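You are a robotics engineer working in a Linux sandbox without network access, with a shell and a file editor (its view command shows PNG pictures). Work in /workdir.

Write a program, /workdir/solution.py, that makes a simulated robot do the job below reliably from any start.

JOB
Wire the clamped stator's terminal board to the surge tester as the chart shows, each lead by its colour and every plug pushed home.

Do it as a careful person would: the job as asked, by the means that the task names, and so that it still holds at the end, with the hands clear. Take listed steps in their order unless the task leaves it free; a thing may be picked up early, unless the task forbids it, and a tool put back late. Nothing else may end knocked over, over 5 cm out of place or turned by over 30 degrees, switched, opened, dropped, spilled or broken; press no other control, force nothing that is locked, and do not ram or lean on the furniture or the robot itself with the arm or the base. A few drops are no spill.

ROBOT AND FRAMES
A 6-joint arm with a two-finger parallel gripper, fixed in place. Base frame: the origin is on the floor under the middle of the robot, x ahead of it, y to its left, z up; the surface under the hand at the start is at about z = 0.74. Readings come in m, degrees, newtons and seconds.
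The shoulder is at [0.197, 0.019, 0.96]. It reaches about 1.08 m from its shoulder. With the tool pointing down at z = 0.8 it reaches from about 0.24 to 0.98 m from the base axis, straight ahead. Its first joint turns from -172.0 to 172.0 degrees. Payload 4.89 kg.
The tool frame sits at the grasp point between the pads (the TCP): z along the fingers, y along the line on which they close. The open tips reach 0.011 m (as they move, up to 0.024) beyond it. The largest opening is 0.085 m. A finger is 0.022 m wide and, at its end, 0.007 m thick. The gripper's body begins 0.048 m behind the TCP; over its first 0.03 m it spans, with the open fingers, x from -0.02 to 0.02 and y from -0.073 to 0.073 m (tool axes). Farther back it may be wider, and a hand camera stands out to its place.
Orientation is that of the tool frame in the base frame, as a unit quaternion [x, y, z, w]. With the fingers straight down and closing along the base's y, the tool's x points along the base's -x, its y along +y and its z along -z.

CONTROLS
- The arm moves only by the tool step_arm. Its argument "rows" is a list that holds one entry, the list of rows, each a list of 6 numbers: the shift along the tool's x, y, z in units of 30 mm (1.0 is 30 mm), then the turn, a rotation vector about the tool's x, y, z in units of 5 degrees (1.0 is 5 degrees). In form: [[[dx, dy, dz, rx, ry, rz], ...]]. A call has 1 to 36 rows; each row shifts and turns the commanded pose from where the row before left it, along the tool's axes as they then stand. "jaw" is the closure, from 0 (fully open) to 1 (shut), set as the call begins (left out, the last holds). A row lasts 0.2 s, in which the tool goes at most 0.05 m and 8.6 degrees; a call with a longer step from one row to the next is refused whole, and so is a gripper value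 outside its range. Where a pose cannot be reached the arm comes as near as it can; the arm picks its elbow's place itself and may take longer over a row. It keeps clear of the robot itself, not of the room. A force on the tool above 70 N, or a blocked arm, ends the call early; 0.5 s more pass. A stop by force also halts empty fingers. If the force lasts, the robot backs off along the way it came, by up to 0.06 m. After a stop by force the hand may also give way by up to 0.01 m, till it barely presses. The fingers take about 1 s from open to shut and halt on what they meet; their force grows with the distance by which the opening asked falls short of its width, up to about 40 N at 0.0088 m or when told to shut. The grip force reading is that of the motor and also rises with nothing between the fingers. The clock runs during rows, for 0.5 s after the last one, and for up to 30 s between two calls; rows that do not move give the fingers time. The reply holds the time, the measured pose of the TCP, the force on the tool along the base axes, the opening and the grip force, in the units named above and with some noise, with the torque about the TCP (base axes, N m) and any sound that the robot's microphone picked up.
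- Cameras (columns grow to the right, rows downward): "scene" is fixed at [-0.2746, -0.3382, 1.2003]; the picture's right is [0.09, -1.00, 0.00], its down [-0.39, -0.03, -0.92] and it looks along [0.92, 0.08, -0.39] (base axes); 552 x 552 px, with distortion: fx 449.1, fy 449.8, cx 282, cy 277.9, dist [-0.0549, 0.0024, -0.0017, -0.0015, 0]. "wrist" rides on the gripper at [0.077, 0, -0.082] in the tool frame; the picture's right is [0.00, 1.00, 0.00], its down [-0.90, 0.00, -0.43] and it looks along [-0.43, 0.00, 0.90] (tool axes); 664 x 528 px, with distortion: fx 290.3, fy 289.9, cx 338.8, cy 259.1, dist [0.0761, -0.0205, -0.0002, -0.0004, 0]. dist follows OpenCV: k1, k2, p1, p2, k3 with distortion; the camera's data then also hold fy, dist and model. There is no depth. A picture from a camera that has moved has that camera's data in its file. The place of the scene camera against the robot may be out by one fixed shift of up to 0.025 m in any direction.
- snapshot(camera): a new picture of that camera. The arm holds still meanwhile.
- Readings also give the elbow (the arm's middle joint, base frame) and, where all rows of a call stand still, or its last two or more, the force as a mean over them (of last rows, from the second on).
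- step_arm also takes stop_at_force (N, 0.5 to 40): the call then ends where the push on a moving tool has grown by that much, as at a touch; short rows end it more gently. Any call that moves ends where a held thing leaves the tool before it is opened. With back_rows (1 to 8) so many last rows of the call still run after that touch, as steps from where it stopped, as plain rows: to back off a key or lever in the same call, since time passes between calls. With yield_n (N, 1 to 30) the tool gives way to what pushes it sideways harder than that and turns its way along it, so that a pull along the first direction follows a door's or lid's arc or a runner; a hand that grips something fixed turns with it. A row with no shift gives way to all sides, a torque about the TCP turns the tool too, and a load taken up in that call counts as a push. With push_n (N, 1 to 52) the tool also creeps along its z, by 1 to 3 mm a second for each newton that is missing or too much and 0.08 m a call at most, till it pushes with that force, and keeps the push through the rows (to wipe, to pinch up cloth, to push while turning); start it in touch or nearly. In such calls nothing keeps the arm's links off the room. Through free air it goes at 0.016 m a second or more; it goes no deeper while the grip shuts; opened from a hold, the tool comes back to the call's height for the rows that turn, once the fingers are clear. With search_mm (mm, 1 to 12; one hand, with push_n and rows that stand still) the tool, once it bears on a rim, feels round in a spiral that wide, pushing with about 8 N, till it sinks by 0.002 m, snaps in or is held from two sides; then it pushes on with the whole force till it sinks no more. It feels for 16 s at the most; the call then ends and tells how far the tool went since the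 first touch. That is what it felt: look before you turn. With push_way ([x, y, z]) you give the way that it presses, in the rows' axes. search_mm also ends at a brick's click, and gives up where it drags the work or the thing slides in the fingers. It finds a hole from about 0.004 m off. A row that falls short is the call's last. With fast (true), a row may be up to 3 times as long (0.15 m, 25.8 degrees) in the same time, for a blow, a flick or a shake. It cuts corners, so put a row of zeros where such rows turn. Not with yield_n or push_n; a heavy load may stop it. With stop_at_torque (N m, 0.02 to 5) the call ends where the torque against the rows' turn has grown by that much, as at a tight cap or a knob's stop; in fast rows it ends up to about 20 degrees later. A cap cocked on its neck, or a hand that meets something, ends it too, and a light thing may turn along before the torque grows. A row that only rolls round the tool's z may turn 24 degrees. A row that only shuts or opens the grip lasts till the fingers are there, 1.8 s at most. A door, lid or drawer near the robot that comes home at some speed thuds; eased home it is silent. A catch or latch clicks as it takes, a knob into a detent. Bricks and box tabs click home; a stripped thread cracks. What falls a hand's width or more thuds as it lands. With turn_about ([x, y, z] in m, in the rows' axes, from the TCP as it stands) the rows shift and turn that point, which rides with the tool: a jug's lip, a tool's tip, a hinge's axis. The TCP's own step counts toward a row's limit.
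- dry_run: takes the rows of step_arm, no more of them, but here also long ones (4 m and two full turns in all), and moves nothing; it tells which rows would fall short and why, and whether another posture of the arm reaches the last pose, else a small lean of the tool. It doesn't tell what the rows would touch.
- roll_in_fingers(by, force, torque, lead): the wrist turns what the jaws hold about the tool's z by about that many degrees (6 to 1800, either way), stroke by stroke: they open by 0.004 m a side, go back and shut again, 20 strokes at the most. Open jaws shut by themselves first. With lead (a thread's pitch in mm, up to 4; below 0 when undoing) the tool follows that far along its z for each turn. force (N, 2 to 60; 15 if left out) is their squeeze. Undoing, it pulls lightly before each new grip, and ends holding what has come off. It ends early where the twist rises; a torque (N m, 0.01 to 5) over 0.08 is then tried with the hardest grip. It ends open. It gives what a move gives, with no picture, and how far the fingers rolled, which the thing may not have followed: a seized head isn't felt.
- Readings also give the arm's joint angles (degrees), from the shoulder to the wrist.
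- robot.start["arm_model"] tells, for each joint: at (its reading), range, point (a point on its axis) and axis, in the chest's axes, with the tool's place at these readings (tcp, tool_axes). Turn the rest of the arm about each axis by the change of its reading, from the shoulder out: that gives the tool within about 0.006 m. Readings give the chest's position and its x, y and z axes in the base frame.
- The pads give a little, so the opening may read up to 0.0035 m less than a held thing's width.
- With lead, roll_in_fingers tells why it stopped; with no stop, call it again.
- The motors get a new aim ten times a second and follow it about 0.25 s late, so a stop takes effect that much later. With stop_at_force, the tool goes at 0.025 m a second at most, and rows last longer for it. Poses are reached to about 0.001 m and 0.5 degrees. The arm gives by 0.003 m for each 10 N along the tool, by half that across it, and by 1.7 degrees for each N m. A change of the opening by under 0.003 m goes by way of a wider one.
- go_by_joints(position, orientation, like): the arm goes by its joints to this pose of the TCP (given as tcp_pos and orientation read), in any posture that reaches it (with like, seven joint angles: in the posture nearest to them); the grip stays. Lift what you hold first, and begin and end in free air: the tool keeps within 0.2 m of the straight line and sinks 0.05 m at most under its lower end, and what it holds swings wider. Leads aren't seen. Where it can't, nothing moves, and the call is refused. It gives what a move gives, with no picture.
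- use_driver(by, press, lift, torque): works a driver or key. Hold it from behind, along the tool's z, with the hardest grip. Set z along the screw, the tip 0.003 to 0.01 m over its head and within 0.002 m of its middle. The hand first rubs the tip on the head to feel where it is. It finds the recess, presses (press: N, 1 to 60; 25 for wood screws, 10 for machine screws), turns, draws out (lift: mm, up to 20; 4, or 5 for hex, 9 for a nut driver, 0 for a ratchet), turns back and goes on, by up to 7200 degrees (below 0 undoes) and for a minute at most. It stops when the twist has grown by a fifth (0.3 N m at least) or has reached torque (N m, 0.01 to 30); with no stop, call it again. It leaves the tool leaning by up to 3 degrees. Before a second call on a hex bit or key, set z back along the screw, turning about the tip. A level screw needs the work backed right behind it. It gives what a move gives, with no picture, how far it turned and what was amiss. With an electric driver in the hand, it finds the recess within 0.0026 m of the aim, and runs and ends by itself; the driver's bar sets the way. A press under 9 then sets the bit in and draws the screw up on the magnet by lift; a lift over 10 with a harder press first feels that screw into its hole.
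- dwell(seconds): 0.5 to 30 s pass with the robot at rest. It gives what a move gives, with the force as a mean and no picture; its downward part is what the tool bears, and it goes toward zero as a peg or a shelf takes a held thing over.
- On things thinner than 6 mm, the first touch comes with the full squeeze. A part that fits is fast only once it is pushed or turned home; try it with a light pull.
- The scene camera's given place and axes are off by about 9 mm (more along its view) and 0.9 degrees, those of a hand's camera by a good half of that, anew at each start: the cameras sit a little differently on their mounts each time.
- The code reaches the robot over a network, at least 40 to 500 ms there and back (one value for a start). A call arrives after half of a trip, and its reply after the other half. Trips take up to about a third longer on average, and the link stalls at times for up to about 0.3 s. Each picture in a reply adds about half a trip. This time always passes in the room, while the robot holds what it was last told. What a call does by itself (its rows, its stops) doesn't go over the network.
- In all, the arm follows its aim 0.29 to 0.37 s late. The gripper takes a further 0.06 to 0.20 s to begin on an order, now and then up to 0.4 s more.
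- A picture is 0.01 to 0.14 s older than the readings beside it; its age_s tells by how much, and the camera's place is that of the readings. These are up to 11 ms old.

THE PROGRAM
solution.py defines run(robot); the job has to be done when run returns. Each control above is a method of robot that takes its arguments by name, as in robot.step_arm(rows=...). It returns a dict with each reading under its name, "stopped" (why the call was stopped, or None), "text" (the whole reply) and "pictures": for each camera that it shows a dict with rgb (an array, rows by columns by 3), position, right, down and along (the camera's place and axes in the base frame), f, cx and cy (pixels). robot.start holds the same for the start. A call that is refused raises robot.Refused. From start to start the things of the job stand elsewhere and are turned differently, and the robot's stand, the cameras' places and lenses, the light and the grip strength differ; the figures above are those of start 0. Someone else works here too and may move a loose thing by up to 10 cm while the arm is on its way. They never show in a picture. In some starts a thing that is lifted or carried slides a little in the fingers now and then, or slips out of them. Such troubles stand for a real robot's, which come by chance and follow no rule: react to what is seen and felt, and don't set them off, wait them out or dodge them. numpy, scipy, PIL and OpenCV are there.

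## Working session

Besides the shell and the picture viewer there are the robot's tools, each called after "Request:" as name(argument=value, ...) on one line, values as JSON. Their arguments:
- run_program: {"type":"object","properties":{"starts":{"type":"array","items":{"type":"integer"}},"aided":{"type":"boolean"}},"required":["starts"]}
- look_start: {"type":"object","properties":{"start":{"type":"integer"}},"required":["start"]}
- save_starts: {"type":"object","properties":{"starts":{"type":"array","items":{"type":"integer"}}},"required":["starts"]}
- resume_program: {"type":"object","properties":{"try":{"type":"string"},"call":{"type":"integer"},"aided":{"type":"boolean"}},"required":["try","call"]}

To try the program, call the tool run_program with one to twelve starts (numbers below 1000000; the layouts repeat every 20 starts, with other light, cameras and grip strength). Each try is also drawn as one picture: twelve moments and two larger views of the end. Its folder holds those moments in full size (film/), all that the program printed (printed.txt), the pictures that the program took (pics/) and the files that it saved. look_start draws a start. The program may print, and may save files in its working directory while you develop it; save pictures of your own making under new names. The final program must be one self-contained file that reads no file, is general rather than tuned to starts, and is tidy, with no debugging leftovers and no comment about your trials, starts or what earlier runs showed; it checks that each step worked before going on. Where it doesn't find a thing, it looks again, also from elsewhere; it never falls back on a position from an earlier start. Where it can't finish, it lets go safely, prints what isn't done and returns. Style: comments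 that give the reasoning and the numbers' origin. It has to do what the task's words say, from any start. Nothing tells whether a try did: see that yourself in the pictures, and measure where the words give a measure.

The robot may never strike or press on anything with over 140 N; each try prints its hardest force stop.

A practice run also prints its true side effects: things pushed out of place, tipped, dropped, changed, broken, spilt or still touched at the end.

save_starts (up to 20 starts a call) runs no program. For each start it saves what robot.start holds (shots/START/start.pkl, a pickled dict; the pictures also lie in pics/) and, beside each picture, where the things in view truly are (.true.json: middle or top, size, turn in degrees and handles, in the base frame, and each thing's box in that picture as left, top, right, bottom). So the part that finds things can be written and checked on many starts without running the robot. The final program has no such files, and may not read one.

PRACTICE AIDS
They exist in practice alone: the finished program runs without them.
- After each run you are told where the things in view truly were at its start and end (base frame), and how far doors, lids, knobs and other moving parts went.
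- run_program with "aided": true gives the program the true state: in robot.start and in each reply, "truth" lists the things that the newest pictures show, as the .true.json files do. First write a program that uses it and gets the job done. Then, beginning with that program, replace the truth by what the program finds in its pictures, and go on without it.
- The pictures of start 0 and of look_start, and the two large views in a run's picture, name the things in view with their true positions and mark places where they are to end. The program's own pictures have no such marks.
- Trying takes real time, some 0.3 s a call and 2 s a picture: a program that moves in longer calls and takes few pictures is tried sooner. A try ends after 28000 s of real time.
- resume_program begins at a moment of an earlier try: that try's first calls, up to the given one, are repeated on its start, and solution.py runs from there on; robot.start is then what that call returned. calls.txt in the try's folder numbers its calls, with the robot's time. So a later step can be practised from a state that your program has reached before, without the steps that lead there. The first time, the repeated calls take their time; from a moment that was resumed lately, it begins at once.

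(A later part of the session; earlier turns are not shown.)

```bash
cd /workdir && ls && ls src runs && cat build.sh devwrap.py dev.py && cat src/a_head.py src/b_arm.py
```

```text
__pycache__
build.sh
dev.py
devwrap.py
exp0.py
exp1.py
exp2.py
exp3.py
exp4.py
lib.py
mont.py
pics
runs
shots
solution.py
src
start0
v
runs:
002_start1
003_start0
004_start0
005_start0
006_start1
006_start14
006_start15
006_start17
006_start3
006_start9
007_start9
008_start9

src:
a_head.py
b_arm.py
c_sockets.py
d_bench.py
w_job.py
#!/bin/bash
# build.sh [experiment]: development build of solution.py
cd /workdir
if [ -n "$1" ]; then cat src/[a-y]_*.py $1 devwrap.py > solution.py; else cat src/[a-z]_*.py devwrap.py > solution.py; fi
python3 -m py_compile solution.py

# ---- development wrapper
import json as _json, pickle as _pickle
np.set_printoptions(precision=4, suppress=True, linewidth=220)
_SKIP=('time_s','tcp_pos','orientation','wrist_force','wrist_torque','width','gripper_force','joint angles','elbow','chest position','chest axes',"joints allow a turn about the tool's z of",'truth','mean force')
class _Spy:
    def __init__(s,robot):
        s._r=robot; s.start=robot.start; s.Refused=robot.Refused; s.n=0; s.pics=0; s.last=robot.start; s.truth=robot.start.get('truth')
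        s.f=open('log.jsonl','w')
    def __getattr__(s,name):
        fn=getattr(s._r,name)
        def call(**kw):
            r=fn(**kw); s.n+=1
            rec={k:v for k,v in r.items() if k not in('pictures','text')}
            rec['call']=s.n; rec['name']=name; rec['kw']={k:v for k,v in kw.items() if k!='rows'}
            if 'rows' in kw: rec['nrows']=len(kw['rows'][0])
            if r.get('truth') is not None: s.truth=r['truth']
            if name=='snapshot':
                s.pics+=1; rec['pic']=s.pics; rec['position']=list(r['pictures'][kw['camera']]['position'])
            elif 'tcp_pos' in r:
                s.last=r
                extra=[l for l in r['text'].split('\n') if l.split(':')[0] not in _SKIP]
                rec['extra']=extra
                if extra or r['stopped']: print(f'   [{s.n}] t={r["time_s"]}',r['stopped'],extra)
            s.f.write(_json.dumps(rec,default=lambda o:np.asarray(o).tolist())+'\n'); s.f.flush()
            return r
        return call
_SPY=None
def note(*a):
    print(f'[{_SPY.n} p{_SPY.pics} t{_SPY.last["time_s"]}]',*[round(float(x),4) if isinstance(x,(float,np.floating)) else x for x in a])
_run=run
def run(robot):
    global _SPY
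    _SPY=_Spy(robot)
    _run(_SPY)
import json,glob,os,sys
for f in sorted(glob.glob('/workdir/src/[a-y]_*.py')): exec(compile(open(f).read(),f,'exec'))
np.set_printoptions(precision=4,suppress=True,linewidth=200)
def loadpic(stem):
    d=json.load(open(stem+'.json')); d['rgb']=cv2.imread(stem+'.png')[:,:,::-1].copy(); return d
def save(name,rgb,scale=1):
    if scale!=1: rgb=cv2.resize(rgb,None,fx=scale,fy=scale,interpolation=cv2.INTER_CUBIC)
    cv2.imwrite(name,rgb[:,:,::-1] if rgb.ndim==3 else rgb)
from mont import mont
import numpy as np
import cv2
from scipy.optimize import least_squares
from scipy.spatial.transform import Rotation as Rot

UP = np.array([0.0, 0.0, 1.0])


def unit(v):
    v = np.asarray(v, float)
    return v / np.linalg.norm(v, axis=-1, keepdims=True)


def heading(angle):
    """Level unit vector at this angle (radians) from the base's x."""
    return np.array([np.cos(angle), np.sin(angle), 0.0])


def bearing(v):
    return np.arctan2(v[1], v[0])


def wrap(angle):
    return (angle + np.pi) % (2 * np.pi) - np.pi


class View:
    """One picture and its camera.  `mount` (shift, rotation vector; camera axes) corrects the given place."""

    def __init__(self, pic, mount=np.zeros(6)):
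        self.rgb = pic["rgb"]
        self.K = np.array([[pic["f"], 0, pic["cx"]], [0, pic.get("fy", pic["f"]), pic["cy"]], [0, 0, 1.0]])
        self.dist = np.array(pic.get("dist", np.zeros(5)), float)
        self.given_pos = np.array(pic["position"], float)
        self.given_axes = Rot.from_matrix(np.array([pic["right"], pic["down"], pic["along"]], float).T).as_matrix()
        self.set_mount(mount)

    def set_mount(self, mount):
        self.pos = self.given_pos + self.given_axes @ mount[:3]
        self.axes = self.given_axes @ Rot.from_rotvec(mount[3:]).as_matrix()

    def project(self, points):
        """Pixels of base-frame points; those behind or far beside the lens land outside the picture."""
        q = (np.asarray(points, float) - self.pos) @ self.axes
        depth = np.maximum(q[..., 2], 1e-4)
        x, y = q[..., 0] / depth, q[..., 1] / depth
        k1, k2, p1, p2, k3 = self.dist
        r2 = np.minimum(x * x + y * y, 2.5)
        gain = 1 + r2 * (k1 + r2 * (k2 + r2 * k3))
        xd = x * gain + 2 * p1 * x * y + p2 * (r2 + 2 * x * x)
        yd = y * gain + p1 * (r2 + 2 * y * y) + 2 * p2 * x * y
        uv = np.stack([self.K[0, 0] * xd + self.K[0, 2], self.K[1, 1] * yd + self.K[1, 2]], -1)
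        return np.where((q[..., 2:] > 1e-3) & (x * x + y * y < 2.5)[..., None], uv, -1000.0)

    def rays(self, pixels):
        n = cv2.undistortPoints(np.array(pixels, float).reshape(-1, 1, 2), self.K, self.dist).reshape(-1, 2)
        return unit(np.c_[n, np.ones(len(n))] @ self.axes.T)

    def on_plane(self, pixels, z):
        r = self.rays(pixels)
        return self.pos + r * ((z - self.pos[2]) / r[:, 2])[:, None]

    def inside(self, uv, margin=2):
        h, w = self.rgb.shape[:2]
        return (uv[..., 0] > margin) & (uv[..., 0] < w - 1 - margin) & (uv[..., 1] > margin) & (uv[..., 1] < h - 1 - margin)


def sample(image, uv):
    """Bilinear values of an image at pixels of any array shape."""
    flat = np.asarray(uv, np.float32).reshape(-1, 2)
    n = len(flat)
    block = np.zeros((-(-n // 1024) * 1024, 2), np.float32)   # remap takes at most 32767 a side
    block[:n] = flat
    out = cv2.remap(image, block.reshape(-1, 1024, 2), None, cv2.INTER_LINEAR, borderMode=cv2.BORDER_REPLICATE)
    return out.reshape((-1,) + image.shape[2:])[:n].reshape(np.shape(uv)[:-1] + image.shape[2:])

# ---------------------------------------------------------------- the arm

class Trouble(Exception):
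    """A step did not work; the text says what was seen or felt."""


def tool_axes(yaw, tilt, roll):
    """Tool axes (columns) with the fingers leaning out along `yaw` by `tilt` from straight down (radians).

    With roll 0 the hand camera hangs below the leaning hand, with roll pi it rides on top."""
    return (Rot.from_euler("ZY", [yaw, np.pi - tilt]) * Rot.from_euler("z", roll)).as_matrix()


class Kinematics:
    """The arm's joints in closed form, with link sizes from robot.start["arm_model"].

    Only one posture is used: elbow up, wrist turned over.  In it the wrist housings stand above a hand that
    leans outward, well clear of the bench, and the last joint is in mid range when the camera is on top."""

    def __init__(self, start):
        model = start["arm_model"]
        point, axis = np.array(model["point"]), np.array(model["axis"])
        side = axis[1]
        self.base = point[0] + np.array(start["chest position"])
        self.upper, self.fore = (np.linalg.norm(np.cross(v, side)) for v in (point[3] - point[1], point[4] - point[3]))
        self.offset = (point[5] - point[0]) @ side
        self.wrist = (point[5] - point[6]) @ axis[5]
        self.tool = (np.array(model["tcp"]) - point[5]) @ axis[6]
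        # 3 degrees off every end stop; the elbow stays bent and the wrist off its singular pose.
        self.limits = np.radians(np.array(model["range"])[[0, 1, 3, 4, 5, 6]] + [3, -3])
        self.limits[2, 0] = np.radians(12)
        self.limits[4] = np.radians([-160, -20])

    def joints(self, pos, R):
        """Joint angles for many poses at once; nan where a pose is out of reach."""
        pos, R = np.atleast_2d(pos), np.reshape(R, (-1, 3, 3))
        z = R[:, :, 2]
        d = pos - self.tool * z - self.base
        with np.errstate(invalid="ignore"):
            q1 = np.arctan2(d[:, 1], d[:, 0]) - np.arcsin(self.offset / np.hypot(d[:, 0], d[:, 1]))
            out = np.c_[np.cos(q1), np.sin(q1), 0 * q1]
            side = np.cross(UP, out)
            link = unit(np.cross(side, z))
            pitch = np.arctan2(-link[:, 2], (link * out).sum(1)) % (2 * np.pi)
            q5 = wrap(np.arctan2(-(z * side).sum(1), (z * np.cross(side, link)).sum(1)) + np.pi / 2)
            q6 = np.arctan2((R[:, :, 1] * link).sum(1), -(R[:, :, 0] * link).sum(1))
            d = d - self.wrist * link
            a, b = (d * out).sum(1), d[:, 2]
            q3 = np.arccos((a * a + b * b - self.upper ** 2 - self.fore ** 2) / (2 * self.upper * self.fore))
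            q2 = np.arctan2(a, b) - np.arctan2(self.fore * np.sin(q3), self.upper + self.fore * np.cos(q3))
        return np.c_[q1, q2, q3, q2 + q3 - pitch, q5, q6]

    def within(self, q):
        return ((q > self.limits[:, 0]) & (q < self.limits[:, 1])).all(-1)

    def forward(self, q):
        """Tool places, tool axes and points along the forearm and wrist for rows of joint angles."""
        q1, q2, q3, q4, q5, q6 = np.atleast_2d(q).T[:, :, None]
        out = np.c_[np.cos(q1), np.sin(q1), 0 * q1]
        side = np.cross(UP, out)
        elbow = self.base + self.upper * (out * np.sin(q2) + UP * np.cos(q2))
        first = elbow + self.fore * (out * np.sin(q2 + q3) + UP * np.cos(q2 + q3))
        link = out * np.cos(q2 + q3 - q4) - UP * np.sin(q2 + q3 - q4)
        second = first + self.offset * side + self.wrist * link
        z = np.cross(side, link) * np.sin(q5) + side * np.cos(q5)
        x = -link * np.cos(q6) - np.cross(z, link) * np.sin(q6)
        links = np.stack([(elbow + first) / 2, first, first + self.offset * side, second], 1)
        return second + self.tool * z, np.stack([x, np.cross(z, x), z], 2), links


def hand_balls(opening):
    """The hand as balls (x, y, z, radius) in the tool frame, from the gripper's data and its outline in the scene picture."""
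    half = opening / 2
    balls = [(0, 0, z, 0.039) for z in (-0.125, -0.16, -0.2)] + [(0.083, 0, -0.096, 0.021), (0, 0, -0.068, 0.02)]
    for s in (-1, 1):
        balls += [(x, s * (half + 0.0035), z, 0.0035) for x in (-0.0075, 0.0075) for z in (0.0205, 0.005)]
        balls += [(x, s * (half + 0.014), -0.018, 0.009) for x in (-0.006, 0.006)]
        balls += [(0, s * (half * 0.6 + 0.032), -0.042, 0.016), (0, s * 0.052, -0.075, 0.018), (0, s * 0.025, -0.075, 0.02)]
        balls += [(-0.045, s * 0.008, z, 0.013) for z in (-0.095, -0.115)]
    return np.array(balls)


def between(a, b):
    """Poses at most 1 cm and 3 degrees apart on the straight way from pose a to pose b."""
    turn = Rot.from_matrix(a[1].T @ b[1]).as_rotvec()
    n = int(max(np.linalg.norm(b[0] - a[0]) / 0.01, np.linalg.norm(turn) / np.radians(3))) + 1
    return [(a[0] + (b[0] - a[0]) * f, a[1] @ Rot.from_rotvec(turn * f).as_matrix()) for f in np.arange(1, n + 1) / n]


class Arm:
    """Moves the tool along paths of poses (place, axes) and keeps the newest reading."""

    def __init__(self, robot):
        self.robot, self.kin = robot, Kinematics(robot.start)
        self.mount = np.zeros(6)
        self.take(robot.start)
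        self.aim = self.pose

    def take(self, reading):
        self.reading = reading
        self.pose = (np.array(reading["tcp_pos"], float), Rot.from_quat(reading["orientation"]).as_matrix())
        self.width = reading["width"]
        self.force = np.array(reading.get("mean force", reading["wrist_force"]), float)
        self.text = reading["text"]

    def look(self):
        return View(self.robot.snapshot(camera="wrist")["pictures"]["wrist"], self.mount)

    def send(self, rows, **options):
        self.take(self.robot.step_arm(rows=[[[float(v) for v in row] for row in rows]], **options))
        return bool(self.reading["stopped"]) or "out of reach" in self.text

    def follow(self, path, step=0.042, settle=1, opening=None, **options):
        """Run through the poses, `step` metres a row.  Returns whether the arm got to the end."""
        path = [self.aim] + list(path)
        places = np.array([p for p, _ in path])
        turns = Rot.from_matrix(np.array([R for _, R in path]))
        effort = np.maximum(np.linalg.norm(np.diff(places, axis=0), axis=1) / step,
                            (turns[:-1].inv() * turns[1:]).magnitude() / np.radians(8))
        marks = np.r_[0, np.cumsum(effort + 1e-9)]
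        # A short last row lets the lagging arm catch up.
        stops = np.linspace(0, marks[-1], int(np.ceil(marks[-1])) + 1)[1:]
        if len(stops) > 2:
            stops = np.r_[stops[:-1], marks[-1] - 0.3, marks[-1]]
        rows, (here, axes) = [], self.aim
        for stop in stops:
            k = min(np.searchsorted(marks, stop), len(marks) - 1) - 1
            f = (stop - marks[k]) / (marks[k + 1] - marks[k])
            place = places[k] + (places[k + 1] - places[k]) * f
            new = (turns[k] * Rot.from_rotvec((turns[k].inv() * turns[k + 1]).as_rotvec() * f)).as_matrix()
            rows.append(np.r_[axes.T @ (place - here) / 0.03, np.degrees(Rot.from_matrix(axes.T @ new).as_rotvec()) / 5])
            here, axes = place, new
        rows += [np.zeros(6)] * settle
        if opening is not None:
            options["jaw"] = 1 - opening / 0.085
        for part in np.array_split(rows, -(-len(rows) // 36)):
            if self.send(part, **options):
                self.aim = self.pose
                return False
        self.aim = path[-1]
        return True

    def go(self, place, axes=None, **options):
        return self.follow(between(self.aim, (place, self.aim[1] if axes is None else axes)), **options)

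    def trim(self):
        """At rest in free air, take the measured pose as the one that the next rows start from."""
        self.aim = self.pose

    def grip(self, opening):
        self.send([np.zeros(6)], jaw=1 - opening / 0.085)

    def go_by_joints(self, place, axes):
        like = np.insert(np.degrees(self.kin.joints(place, axes)[0]), 2, 0)
        self.take(self.robot.go_by_joints(position=place.tolist(), orientation=Rot.from_matrix(axes).as_quat().tolist(),
                                          like=like.tolist()))
        self.aim = self.pose
```

```bash
cd /workdir && cat src/c_sockets.py src/d_bench.py src/w_job.py
```

```text
# ---------------------------------------------------------------- sockets

ROW_PITCH, COLUMN_PITCH, RING_RADIUS = 0.052, 0.044, 0.013
# Socket places on a panel as (away from the reader, to the reader's left), in reading order.
GRID = np.array([[r * ROW_PITCH, c * COLUMN_PITCH] for r in (0.5, -0.5) for c in (1, 0, -1)])


def grid_points(panel):
    """The six sockets of a panel given as (x, y, z, yaw)."""
    away, left = heading(panel[3]), heading(panel[3] + np.pi / 2)
    return panel[:3] + GRID[:, :1] * away + GRID[:, 1:] * left


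def ring_centre(view, point, reach=0.003):
    """Pixel of the middle of the socket ring near `point`, from the ring's rim, or None."""
    image = view.rgb.astype(np.float32)
    angles = np.linspace(0, 2 * np.pi, 48, endpoint=False)
    spokes = np.c_[np.cos(angles), np.sin(angles), np.zeros(48)]
    centre = np.array(point, float)
    for span in (reach + 0.001, 0.002):
        radii = RING_RADIUS + np.arange(-span, span + 1e-9, 0.0002)
        uv = view.project(centre + spokes[:, None] * radii[None, :, None])
        if not view.inside(uv).all():
            return None
        slope = np.linalg.norm(np.gradient(cv2.GaussianBlur(sample(image, uv), (0, 0), sigmaX=1.5, sigmaY=0.01), axis=1), axis=2)
        weight = np.maximum(slope - 0.5 * slope.max(1, keepdims=True), 0) + 1e-9
        weight *= np.abs(radii[None] - radii[slope.argmax(1)][:, None]) < 0.0012
        found = (weight * radii).sum(1) / weight.sum(1)
        A = np.c_[spokes[:, :2], np.ones(48)]
        w = np.ones(48)
        for _ in range(8):
            fit = np.linalg.lstsq(A * w[:, None], found * w, rcond=None)[0]
            miss = A @ fit - found
            w = 1 / np.sqrt(1 + (miss / 0.0003) ** 2)
        centre[:2] += fit[:2]
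    if np.mean(np.abs(miss) < 0.0005) < 0.75 or abs(fit[2] - RING_RADIUS) > 0.0012:
        return None
    return view.project(centre)


def calibrate(sightings, panels):
    """Fit the hand camera's mount and both panels to ring pixels (view, panel number, socket, pixel)."""
    views = list({id(s[0]): s[0] for s in sightings}.values())
    groups = [(v, np.array([s[1] * 6 + s[2] for s in sightings if s[0] is v]),
               np.array([s[3] for s in sightings if s[0] is v])) for v in views]

    def misses(x):
        points = np.vstack([grid_points(x[6:10]), grid_points(x[10:14])])
        out = []
        for view, index, pixels in groups:
            view.set_mount(x[:6])
            out.append((view.project(points[index]) - pixels).ravel())
        # The mount is out by some 5 mm and half a degree; this only steadies what the views leave open.
        return np.concatenate(out + [x[:3] / 0.02, x[3:6] / 0.035])

    fit = least_squares(misses, np.r_[np.zeros(6), panels[0], panels[1]], loss="soft_l1", f_scale=0.5, x_scale=0.01)
    rest = misses(fit.x)[:-6]
    return fit.x[:6], [fit.x[6:10], fit.x[10:14]], float(np.sqrt(np.mean(rest ** 2)))


def disc_kernel(inner, outer, cell):
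    n = int(outer / cell) + 1
    r = np.hypot(*np.mgrid[-n:n + 1, -n:n + 1]) * cell
    kernel = ((r >= inner) & (r <= outer)).astype(np.float32)
    return kernel / kernel.sum()


def find_panels(view, z, base):
    """Likely places (x, y, z, yaw) of the stator board and of the tester, best first: grids of six discs at height z."""
    cell = 0.002
    xs, ys = np.arange(-0.7, 1.0, cell), np.arange(-1.0, 1.0, cell)
    plane = np.dstack([*np.meshgrid(xs, ys, indexing="ij"), np.full((len(xs), len(ys)), z)])
    uv = view.project(plane)
    top = np.log(sample(view.rgb.astype(np.float32), uv) + 12)
    # Colour counts double against brightness, since glare and shade change the brightness most.
    top += top - top.mean(2, keepdims=True)
    disc, around = disc_kernel(0.004, 0.010, cell), disc_kernel(0.015, 0.018, cell)
    mean = cv2.filter2D(top, -1, disc)
    spread = np.sqrt(np.maximum(cv2.filter2D(top * top, -1, disc) - mean * mean, 0).sum(2))
    response = (np.linalg.norm(mean - cv2.filter2D(top, -1, around), axis=2) - 1.5 * spread) * view.inside(uv, 8)
    peaks = (response > 0.08) & (response == cv2.dilate(response, np.ones((11, 11))))
    spots, tints = plane[peaks][:, :2], mean[peaks]
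    tints -= tints.mean(1, keepdims=True)
    found = {"board": [], "tester": []}
    gaps = np.linalg.norm(spots[:, None] - spots[None], axis=2)
    for i, j in zip(*np.nonzero(np.abs(gaps / (2 * COLUMN_PITCH) - 1) < 0.07)):
        yaw = bearing(spots[i] - spots[j]) - np.pi / 2
        # The labels are printed for a reader on the robot's side of the bench.
        if heading(yaw)[:2] @ (spots[i] - base[:2]) < 0:
            continue
        for row in (-0.5, 0.5):
            panel = np.r_[(spots[i] + spots[j]) / 2 + heading(yaw)[:2] * row * ROW_PITCH, z, yaw]
            offsets = np.linalg.norm(grid_points(panel)[:, None, :2] - spots[None], axis=2)
            hit = offsets.min(1) < 0.005
            if hit.sum() < 5:
                continue
            colours = tints[offsets.argmin(1)[hit]]
            if colours.std(0).max() > 0.45:
                found["tester"].append((hit.sum() - 100 * offsets.min(1)[hit].mean(), panel))
            elif np.median(colours[:, 0] - colours[:, 2]) > 0.4:   # six brass rings
                found["board"].append((hit.sum() - 100 * offsets.min(1)[hit].mean(), panel))
    return [[panel for _, panel in sorted(found[k], key=lambda f: -f[0])] for k in ("board", "tester")]


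def side_by_side(boards, testers):
    """The first board and tester that face the same way within a lead's span of each other, or None."""
    for board in boards:
        for tester in testers:
            apart = board[:3] - tester[:3]
            if abs(wrap(board[3] - tester[3])) < 0.2 and abs(apart @ heading(board[3])) < 0.04 and 0.14 < np.linalg.norm(apart) < 0.3:
                return [board, tester]
    return None

# ---------------------------------------------------------------- the bench

PANEL_HEIGHT = 0.0405   # of both socket panels over the table, by triangulation and by touch


class Bench:
    """The fixed things, in a frame between the two panels: u away from the reader, v to the left, h over the table."""

    def __init__(self, panels):
        self.sockets = np.vstack([grid_points(p) for p in panels])
        self.yaw = bearing(heading(panels[0][3]) + heading(panels[1][3]))
        self.away, self.left = heading(self.yaw), heading(self.yaw + np.pi / 2)
        self.table = self.sockets[:, 2].mean() - PANEL_HEIGHT
        self.origin = np.r_[self.sockets[:, :2].mean(0), self.table]
        self.frame = np.array([self.away, self.left, UP])
        (bu, bv, _), (tu, tv, _) = (self.local(p[:3]) for p in panels)
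        # Outlines (u from, u to, v from, v to, top) as triangulated from the hand camera, in metres from each panel.
        self.boxes = np.array([
            (bu - 0.062, bu + 0.062, bv - 0.079, bv + 0.079, PANEL_HEIGHT),   # terminal board
            (bu - 0.070, bu + 0.200, bv - 0.086, bv + 0.086, 0.007),          # its base plate
            (bu + 0.060, bu + 0.180, bv - 0.048, bv + 0.048, 0.098),          # stator and its tails
            (bu + 0.115, bu + 0.150, bv - 0.075, bv + 0.075, 0.090),          # clamps
            (tu - 0.062, tu + 0.062, tv - 0.079, tv + 0.079, PANEL_HEIGHT),   # tester's panel
            (tu + 0.060, tu + 0.182, tv - 0.079, tv + 0.079, 0.093),          # tester's housing
            *[(0.245 + 0.5 * h, 0.5, -0.25, 0.23, h + 0.06) for h in np.arange(0, 0.3, 0.06)]])   # leaning chart

    def local(self, points):
        return (np.asarray(points) - self.origin) @ self.frame.T

    def at(self, u, v, h=0.0):
        return self.origin + np.array([u, v, h]) @ self.frame

    def room(self, points, boxes=None):
        """Distance from points to the nearest fixed thing on the table."""
        boxes = self.boxes if boxes is None else boxes
        p = self.local(points)[..., None, :]
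        du = np.maximum(boxes[:, 0] - p[..., 0], p[..., 0] - boxes[:, 1])
        dv = np.maximum(boxes[:, 2] - p[..., 1], p[..., 1] - boxes[:, 3])
        gaps = np.stack([du, dv, p[..., 2] - boxes[:, 4]], -1)
        return (np.linalg.norm(np.maximum(gaps, 0), axis=-1) + np.minimum(gaps.max(-1), 0)).min(-1)

# ---------------------------------------------------------------- the job

CAMERA = np.array([0.077, 0.0, -0.082])
SIGHT = unit([-0.24, 0.0, 0.97])   # in tool axes: the middle of that part of the picture which the fingers leave free


class Job:
    def __init__(self, robot):
        self.robot, self.arm = robot, Arm(robot)
        self.kin = self.arm.kin
        self.bench = None

    # ------------------------------------------------------------ getting about

    def clearance(self, path, opening=0.03):
        """For each pose the gap between hand or arm and the fixed things; -1 where the arm cannot take the pose."""
        places, axes = np.array([p for p, _ in path]), np.array([R for _, R in path])
        q = self.kin.joints(places, axes)
        good = self.kin.within(q)
        if self.bench is None:
            return np.where(good, 1.0, -1.0)
        balls = hand_balls(opening)
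        points = np.concatenate([places[:, None] + np.einsum("nij,kj->nki", axes, balls[:, :3]),
                                 self.kin.forward(np.nan_to_num(q))[2]], 1)
        radii = np.r_[balls[:, 3], [0.065] * 4]
        # A finger tip may come right down to the table; the bench's things are kept at a distance by the callers.
        gap = np.minimum(self.bench.room(points), points[..., 2] - self.bench.table + 0.01) - radii
        return np.where(good, gap.min(1), -1.0)

    def swing(self, a, b):
        """Poses from a to b with every joint turning evenly, which keeps them all within their ranges."""
        qa, qb = self.kin.joints(*a)[0], self.kin.joints(*b)[0]
        if np.isnan(qa + qb).any():
            return between(a, b)
        n = int(np.abs(qb - qa).max() / np.radians(2)) + 2
        places, axes, _ = self.kin.forward(np.linspace(qa, qb, n)[1:-1])
        return list(zip(places, axes)) + [b]

    def raised(self, pose, z):
        """The pose lifted to height z, drawn in towards the shoulder as far as the arm's reach asks."""
        place = np.r_[pose[0][:2], max(z, pose[0][2])]
        inward = heading(bearing(self.kin.base - place))
        for back in np.arange(0, 0.2, 0.01):
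            if self.kin.within(self.kin.joints(place + inward * back, pose[1]))[0]:
                return place + inward * back, pose[1]
        return pose

    def travel(self, goal, opening=None, settle=2):
        """Take the empty hand to a pose, over the top of the leads that stand in the sockets."""
        start = self.arm.aim
        table = self.bench.table if self.bench else 0.74
        for height in (0.19, 0.25, 0.32):
            a, b = self.raised(start, table + height), self.raised(goal, table + height)
            over = self.swing(a, b)
            if min(p[2] for p, _ in over) > table + 0.15 and self.clearance(over, 0.085).min() > 0.02:
                break
        if not self.arm.follow(between(start, a) + over + between(b, goal), opening=opening, settle=settle):
            raise Trouble(f"the arm was stopped on its way: {self.arm.reading['stopped'] or 'out of reach'}")
        self.arm.trim()

    def viewpoint(self, target, distance, yaw=None, lean=0.25, roll=0.0):
        """The free pose nearest to one that looks at the target along `yaw`, `lean` from straight down."""
        radial = bearing(target - self.kin.base)
        yaw = radial if yaw is None else yaw
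        poses, costs = [], []
        for turn in np.radians([0, -15, 15, -30, 30, -50, 50, -75, 75]):
            for more in np.radians(np.arange(0, 50, 6)):
                sight = heading(yaw + turn) * np.sin(lean + more) - UP * np.cos(lean + more)
                axes = Rot.from_rotvec(sight * roll).as_matrix() @ tool_axes(yaw + turn, lean + more + np.arcsin(-SIGHT[0]), np.pi)
                poses.append((target - sight * distance - axes @ CAMERA, axes))
                costs.append(more + 0.5 * abs(turn))
        costs = np.where(self.clearance(poses, 0.085) > 0.03, costs, np.inf)
        if np.isinf(costs.min()):
            raise Trouble("no pose to look from")
        return poses[costs.argmin()]

    def look_at(self, target, distance, **how):
        self.travel(self.viewpoint(target, distance, **how), opening=0.085)
        return self.arm.look()

    # ------------------------------------------------------------ survey

    def survey(self):
        """Find both panels, then fit them and the hand camera's mount to views from several sides."""
        start, base, z = self.robot.start, self.kin.base, 0.74 + PANEL_HEIGHT
        guesses = []
        for name in ("scene", "wrist"):
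            boards, testers = find_panels(View(start["pictures"][name]), z, base)
            pair = side_by_side(boards, testers)
            if pair:
                guesses.insert(0, (pair[0][:3] + pair[1][:3]) / 2)
            guesses += [b[:3] for b in boards[:1]]
        own = bearing(self.arm.pose[0] - base)
        sweep = [np.r_[base[:2], z] + 0.55 * heading(np.clip(own + a, -2.4, 2.4)) for a in (0, 0.6, -0.6, 1.2, -1.2)]
        first = (guesses + sweep)[0]
        # The wrist is turned over high above the table and near the base, where nothing stands.
        self.arm.go_by_joints(np.r_[base[:2], 1.13] + 0.42 * heading(bearing(first - base)), tool_axes(bearing(first - base), 0.8, np.pi))
        for guess in guesses[:1] + sweep:
            view = self.look_at(guess, 0.40)
            panels = side_by_side(*find_panels(view, z, base))
            if panels:
                break
        else:
            raise Trouble("the terminal board and the tester were not found")
        self.bench = bench = Bench(panels)
        views = [view]
        for v, distance, turn, lean, roll in ((0.03, 0.24, -0.5, 0.3, -0.9), (-0.03, 0.24, 0.5, 0.3, 0.9), (0, 0.22, 0, 0.75, 0)):
            views.append(self.look_at(bench.at(0, v, PANEL_HEIGHT), distance, yaw=bench.yaw + turn, lean=lean, roll=roll))
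        for reach in (0.006, 0.003, 0.002):
            sightings = [(view, p, i, ring_centre(view, point, reach))
                         for view in views for p in (0, 1) for i, point in enumerate(grid_points(panels[p]))]
            sightings = [s for s in sightings if s[3] is not None]
            self.arm.mount, panels, miss = calibrate(sightings, panels)
        self.bench = Bench(panels)
        note("survey", len(sightings), miss, self.arm.mount, panels)
        return views
```

```bash
cd /workdir && cat exp3.py; echo ------; cat exp2.py; ls runs/006_start1 runs/006_start1/pics; cat runs/006_start1/printed.txt; nproc; free -g
```

```text
def run(robot):
    J=Job(robot); J.survey(); b=J.bench
    J.look_at(b.at(0.28,0,0.12),0.38,yaw=b.yaw,lean=0.9)
    J.look_at(b.at(0.05,0.33),0.33,yaw=b.yaw)
    J.look_at(b.at(0.05,-0.33),0.33,yaw=b.yaw)
------
def run(robot):
    A=Arm(robot); K=Kinematics(robot.start)
    panels=[np.array([ 0.6457, -0.1895,  0.7828, -0.7851]), np.array([ 0.5142, -0.321 ,  0.7825, -0.7856])]
    S=np.vstack([grid_points(p) for p in panels])
    th=35
    G=gpoint(th)
    yaw=-65; c=np.array([0.480,-0.531,0.7475])
    g=c+heading(np.radians(yaw))*(0.013-0.023)
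    p=np.array([0.35,-0.42,1.05]); a=(-55,45,180); R=hand(*a)
    q=K.solve(p,R,True)[0][0]; print(q)
    A.r=robot.go_by_joints(position=list(p),orientation=list(Rot.from_matrix(R).as_quat()),like=[float(v) for v in np.insert(q,2,0)])
    print(A.r['text'])
    robot.snapshot(camera='scene');robot.snapshot(camera='wrist')
    ag=(yaw,90-th,180); R=hand(*ag)
    t=np.array([0.30,-0.56,0.7475])
    A.go(arc(p+hand(*a)@G,a,t+UP*0.015,ag,G=G),note='table',jaw=1-0.015/0.085,still=2)
    for h in (0.004,0.002,0.001,0,-0.001,-0.002,-0.003):
        A.go([(t+UP*h-R@G,R)],note=f'touch{h}',still=3,frommeas=False)
    A.go([(t+UP*0.05-R@G,R),(g+UP*0.05-R@G,R)],note='above',jaw=0.62,still=2)
    robot.snapshot(camera='wrist')
    A.go([(g-R@G,R)],note='down',still=2,step=0.012)
    robot.snapshot(camera='wrist')
    A.go([],still=1,jaw=1.0,note='shut',frommeas=False)
    robot.snapshot(camera='wrist'); robot.snapshot(camera='scene')
    A.go([(g+UP*0.10-R@G,R)],note='lift')
    robot.snapshot(camera='wrist')
    print(A.truth('yellow plug'), A.r['tcp_pos'],A.r['orientation'])
    s=S[7]
    ai=(-25,th,0)
    q=K.solve(s+UP*0.06-hand(*ai)@G,hand(*ai),True)[0][0]; print(q)
    ai=(-25,th,360 if q[5]>0 else 0)
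    am=(np.array(ai)+ag)/2; m=g*.5+s*.5+UP*0.14
    A.go(arc(g+UP*0.10,ag,m,am,G=G),note='half')
    robot.snapshot(camera='scene')
    A.go(arc(m,am,s+UP*0.06,ai,G=G),note='over',still=2)
    robot.snapshot(camera='scene');robot.snapshot(camera='wrist')
    print(A.truth('yellow plug'), A.r['tcp_pos'],A.r['orientation'],s)
    R=hand(*ai)
    for h in (0.042,0.038,0.034,0.030,0.027,0.024,0.022,0.020,0.018):
        A.go([(s+UP*h-R@G,R)],note=f'h{h}',still=3,frommeas=False)
        print(A.truth('yellow plug'))
    robot.snapshot(camera='wrist')
    A.go([],still=1,jaw=0.65,note='open',frommeas=False)
    A.go([(A.pos-R[:,2]*0.06,R)],note='back')
    robot.snapshot(camera='wrist');robot.snapshot(camera='scene')
    A.go(arc(A.pos,ai,np.array([0.45,-0.3,1.0]),(-45,35,180)),note='look')
    robot.snapshot(camera='wrist');robot.snapshot(camera='scene')
runs/006_start1:
calls.txt
film
film.png
log.jsonl
pics
printed.txt
solution.py

runs/006_start1/pics:
000_scene.json
000_scene.png
000_wrist.json
000_wrist.png
004_wrist.json
004_wrist.png
007_wrist.json
007_wrist.png
009_wrist.json
009_wrist.png
012_wrist.json
012_wrist.png
014_wrist.json
014_wrist.png
017_wrist.json
017_wrist.png
020_wrist.json
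020_wrist.png
[9 p4 t18.0] survey 48 0.0786 [ 0.0001  0.0005  0.0074 -0.0082  0.0056 -0.0023] [array([ 0.7511, -0.0835,  0.7806, -0.7899]), array([ 0.6191, -0.2145,  0.7805, -0.7897])]
2
               total        used        free      shared  buff/cache   available
Mem:               3           0           3           0           0           3
Swap:              0           0           0
```

View /workdir/start0/pics/000_scene.png

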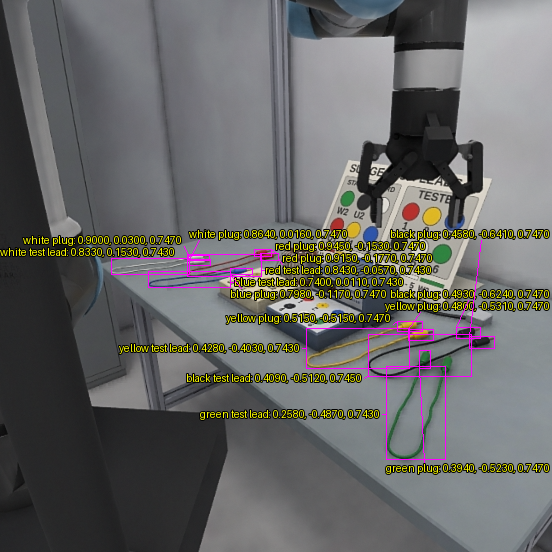

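```bash
cd /workdir && cat mont.py; for s in 1 14 15 3; do ls runs/006_start$s/pics/*wrist.png | tail -2; done > /tmp/l; python3 mont.py v/ov.png 2 1 $(head -4 /tmp/l); python3 mont.py v/ov2.png 2 1 $(tail -4 /tmp/l); ls runs/005_start0/pics; head -c 3000 runs/006_start1/log.jsonl
```

```text
import cv2, numpy as np, sys
def mont(files, out, cols=2, scale=1.0):
    ims=[cv2.imread(f) if isinstance(f,str) else f for f in files]
    h=max(i.shape[0] for i in ims); w=max(i.shape[1] for i in ims)
    rows=(len(ims)+cols-1)//cols
    M=np.zeros((rows*h,cols*w,3),np.uint8)
    for k,i in enumerate(ims):
        M[(k//cols)*h:(k//cols)*h+i.shape[0],(k%cols)*w:(k%cols)*w+i.shape[1]]=i
    if scale!=1: M=cv2.resize(M,None,fx=scale,fy=scale,interpolation=cv2.INTER_CUBIC if scale>1 else cv2.INTER_AREA)
    cv2.imwrite(out,M)
if __name__=='__main__':
    mont(sys.argv[4:],sys.argv[1],int(sys.argv[2]),float(sys.argv[3]))
000_scene.json
000_scene.png
000_wrist.json
000_wrist.png
002_scene.json
002_scene.png
003_wrist.json
003_wrist.png
015_wrist.json
015_wrist.png
018_wrist.json
018_wrist.png
020_wrist.json
020_wrist.png
021_scene.json
021_scene.png
023_wrist.json
023_wrist.png
026_scene.json
026_scene.png
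028_scene.json
028_scene.png
029_wrist.json
029_wrist.png
041_wrist.json
041_wrist.png
045_wrist.json
045_wrist.png
046_scene.json
046_scene.png
049_wrist.json
049_wrist.png
050_scene.json
050_scene.png
{"stopped": null, "time_s": 6.0, "tcp_pos": [0.4697, -0.0917, 1.1302], "orientation": [0.915, -0.1, 0.388, 0.04], "wrist_force": [1.2, 1.3, -0.1], "wrist_torque": [0.01, -0.02, 0.02], "width": 0.0852, "gripper_force": 0.1, "joint angles": [-45.8, -14.9, 0.0, 105.9, -48.3, -66.6, -24.5], "elbow": [-0.0137, 0.0832, 1.3697], "chest position": [-0.0, 0.0001, 0.9601], "chest axes": [[1.0, 0.0, 0.0], [0.0, 1.0, 0.0], [0.0, 0.0, 1.0]], "truth": [{"name": "red test lead", "centre": [0.848, 0.123, 0.743], "corners": [[0.784, 0.199, 0.742], [0.765, 0.176, 0.742], [0.92, 0.035, 0.747], [0.945, 0.064, 0.747]], "top_z": 0.747}, {"name": "red plug", "centre": [0.965, 0.046, 0.747], "size": [0.015, 0.015, 0.058], "yaw": -131.0, "tilt": 90, "foot_top_z": [0.74, 0.755]}, {"name": "red plug", "centre": [0.94, 0.017, 0.747], "size": [0.015, 0.015, 0.058], "yaw": -131.0, "tilt": 90, "foot_top_z": [0.74, 0.755]}, {"name": "yellow test lead", "centre": [0.477, -0.312, 0.743], "corners": [[0.413, -0.238, 0.742], [0.396, -0.255, 0.742], [0.55, -0.399, 0.747], [0.574, -0.37, 0.747]], "top_z": 0.747}, {"name": "yellow plug", "centre": [0.595, -0.388, 0.747], "size": [0.015, 0.015, 0.058], "yaw": -131.0, "tilt": 90, "foot_top_z": [0.74, 0.755]}, {"name": "yellow plug", "centre": [0.57, -0.417, 0.747], "size": [0.015, 0.015, 0.058], "yaw": -131.0, "tilt": 90, "foot_top_z": [0.74, 0.755]}, {"name": "blue test lead", "centre": [0.874, 0.012, 0.743], "corners": [[0.81, 0.085, 0.742], [0.794, 0.065, 0.742], [0.946, -0.075, 0.747], [0.971, -0.046, 0.747]], "top_z": 0.747}, {"name": "blue plug", "centre":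 [0.992, -0.064, 0.747], "size": [0.015, 0.015, 0.058], "yaw": -131.0, "tilt": 90, "foot_top_z": [0.74, 0.755]}, {"name": "blue plug", "centre": [0.967, -0.093, 0.747], "size": [0.015, 0.015, 0.058], "yaw": -131.0, "tilt": 90, "foot_top_z": [0.74, 0.755]}, {"name": "black test lead", "centre": [0.389, -0.41, 0.746], "corners": [[0.345, -0.321, 0.745], [0.397, -0.52, 0.747], [0.438, -0.512, 0.748], [0.37, -0.314, 0.742]], "top_z": 0.75}, {"name": "black plug", "centre": [0.446, -0.537, 0.748], "size": [0.015, 0.015, 0.058], "yaw": 19.0, "tilt": 91, "foot_top_z": [0.739, 0.757]}, {"name": "black plug", "centre": [0.398, -0.547, 0.748], "size": [0.015, 0.015, 0.058], "yaw": 2.0, "tilt": 93, "foot_top_z": [0.738, 0.759]}, {"name": "white test lead", "centre": [1.034, 0.107, 0.743], "corners": [[0.974, 0.186, 0.742], [1.07, 0.0, 0.747], [1.104, 0.018, 0.747], [0.996, 0.201, 0.742]], "top_z": 0.747}, {"name": "white plug", "centre": [1.117, -0.006, 0.747], "size": [0.015, 0.015, 0.058], "yaw": -152.0, "tilt": 90, "foot_top_z": [0.74, 0.755]}, {"name": "white plug", "centre": [1.083, -0.024, 0.747], "size": [0.015, 0.015, 0.058], "yaw": -152.0, "tilt": 90, "foot_top_z": [0.74, 0.755]}, {"name": "green test lead", "centre": [0.372, -0.436, 0.747], "corners": [[0.272, -0.425, 0.742], [0.275, -0.452, 0.745], [0.484, -0.462, 0.75], [0.484, -0.418, 0.747]], "top_z": 0.753}], "call": 1, "name
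```

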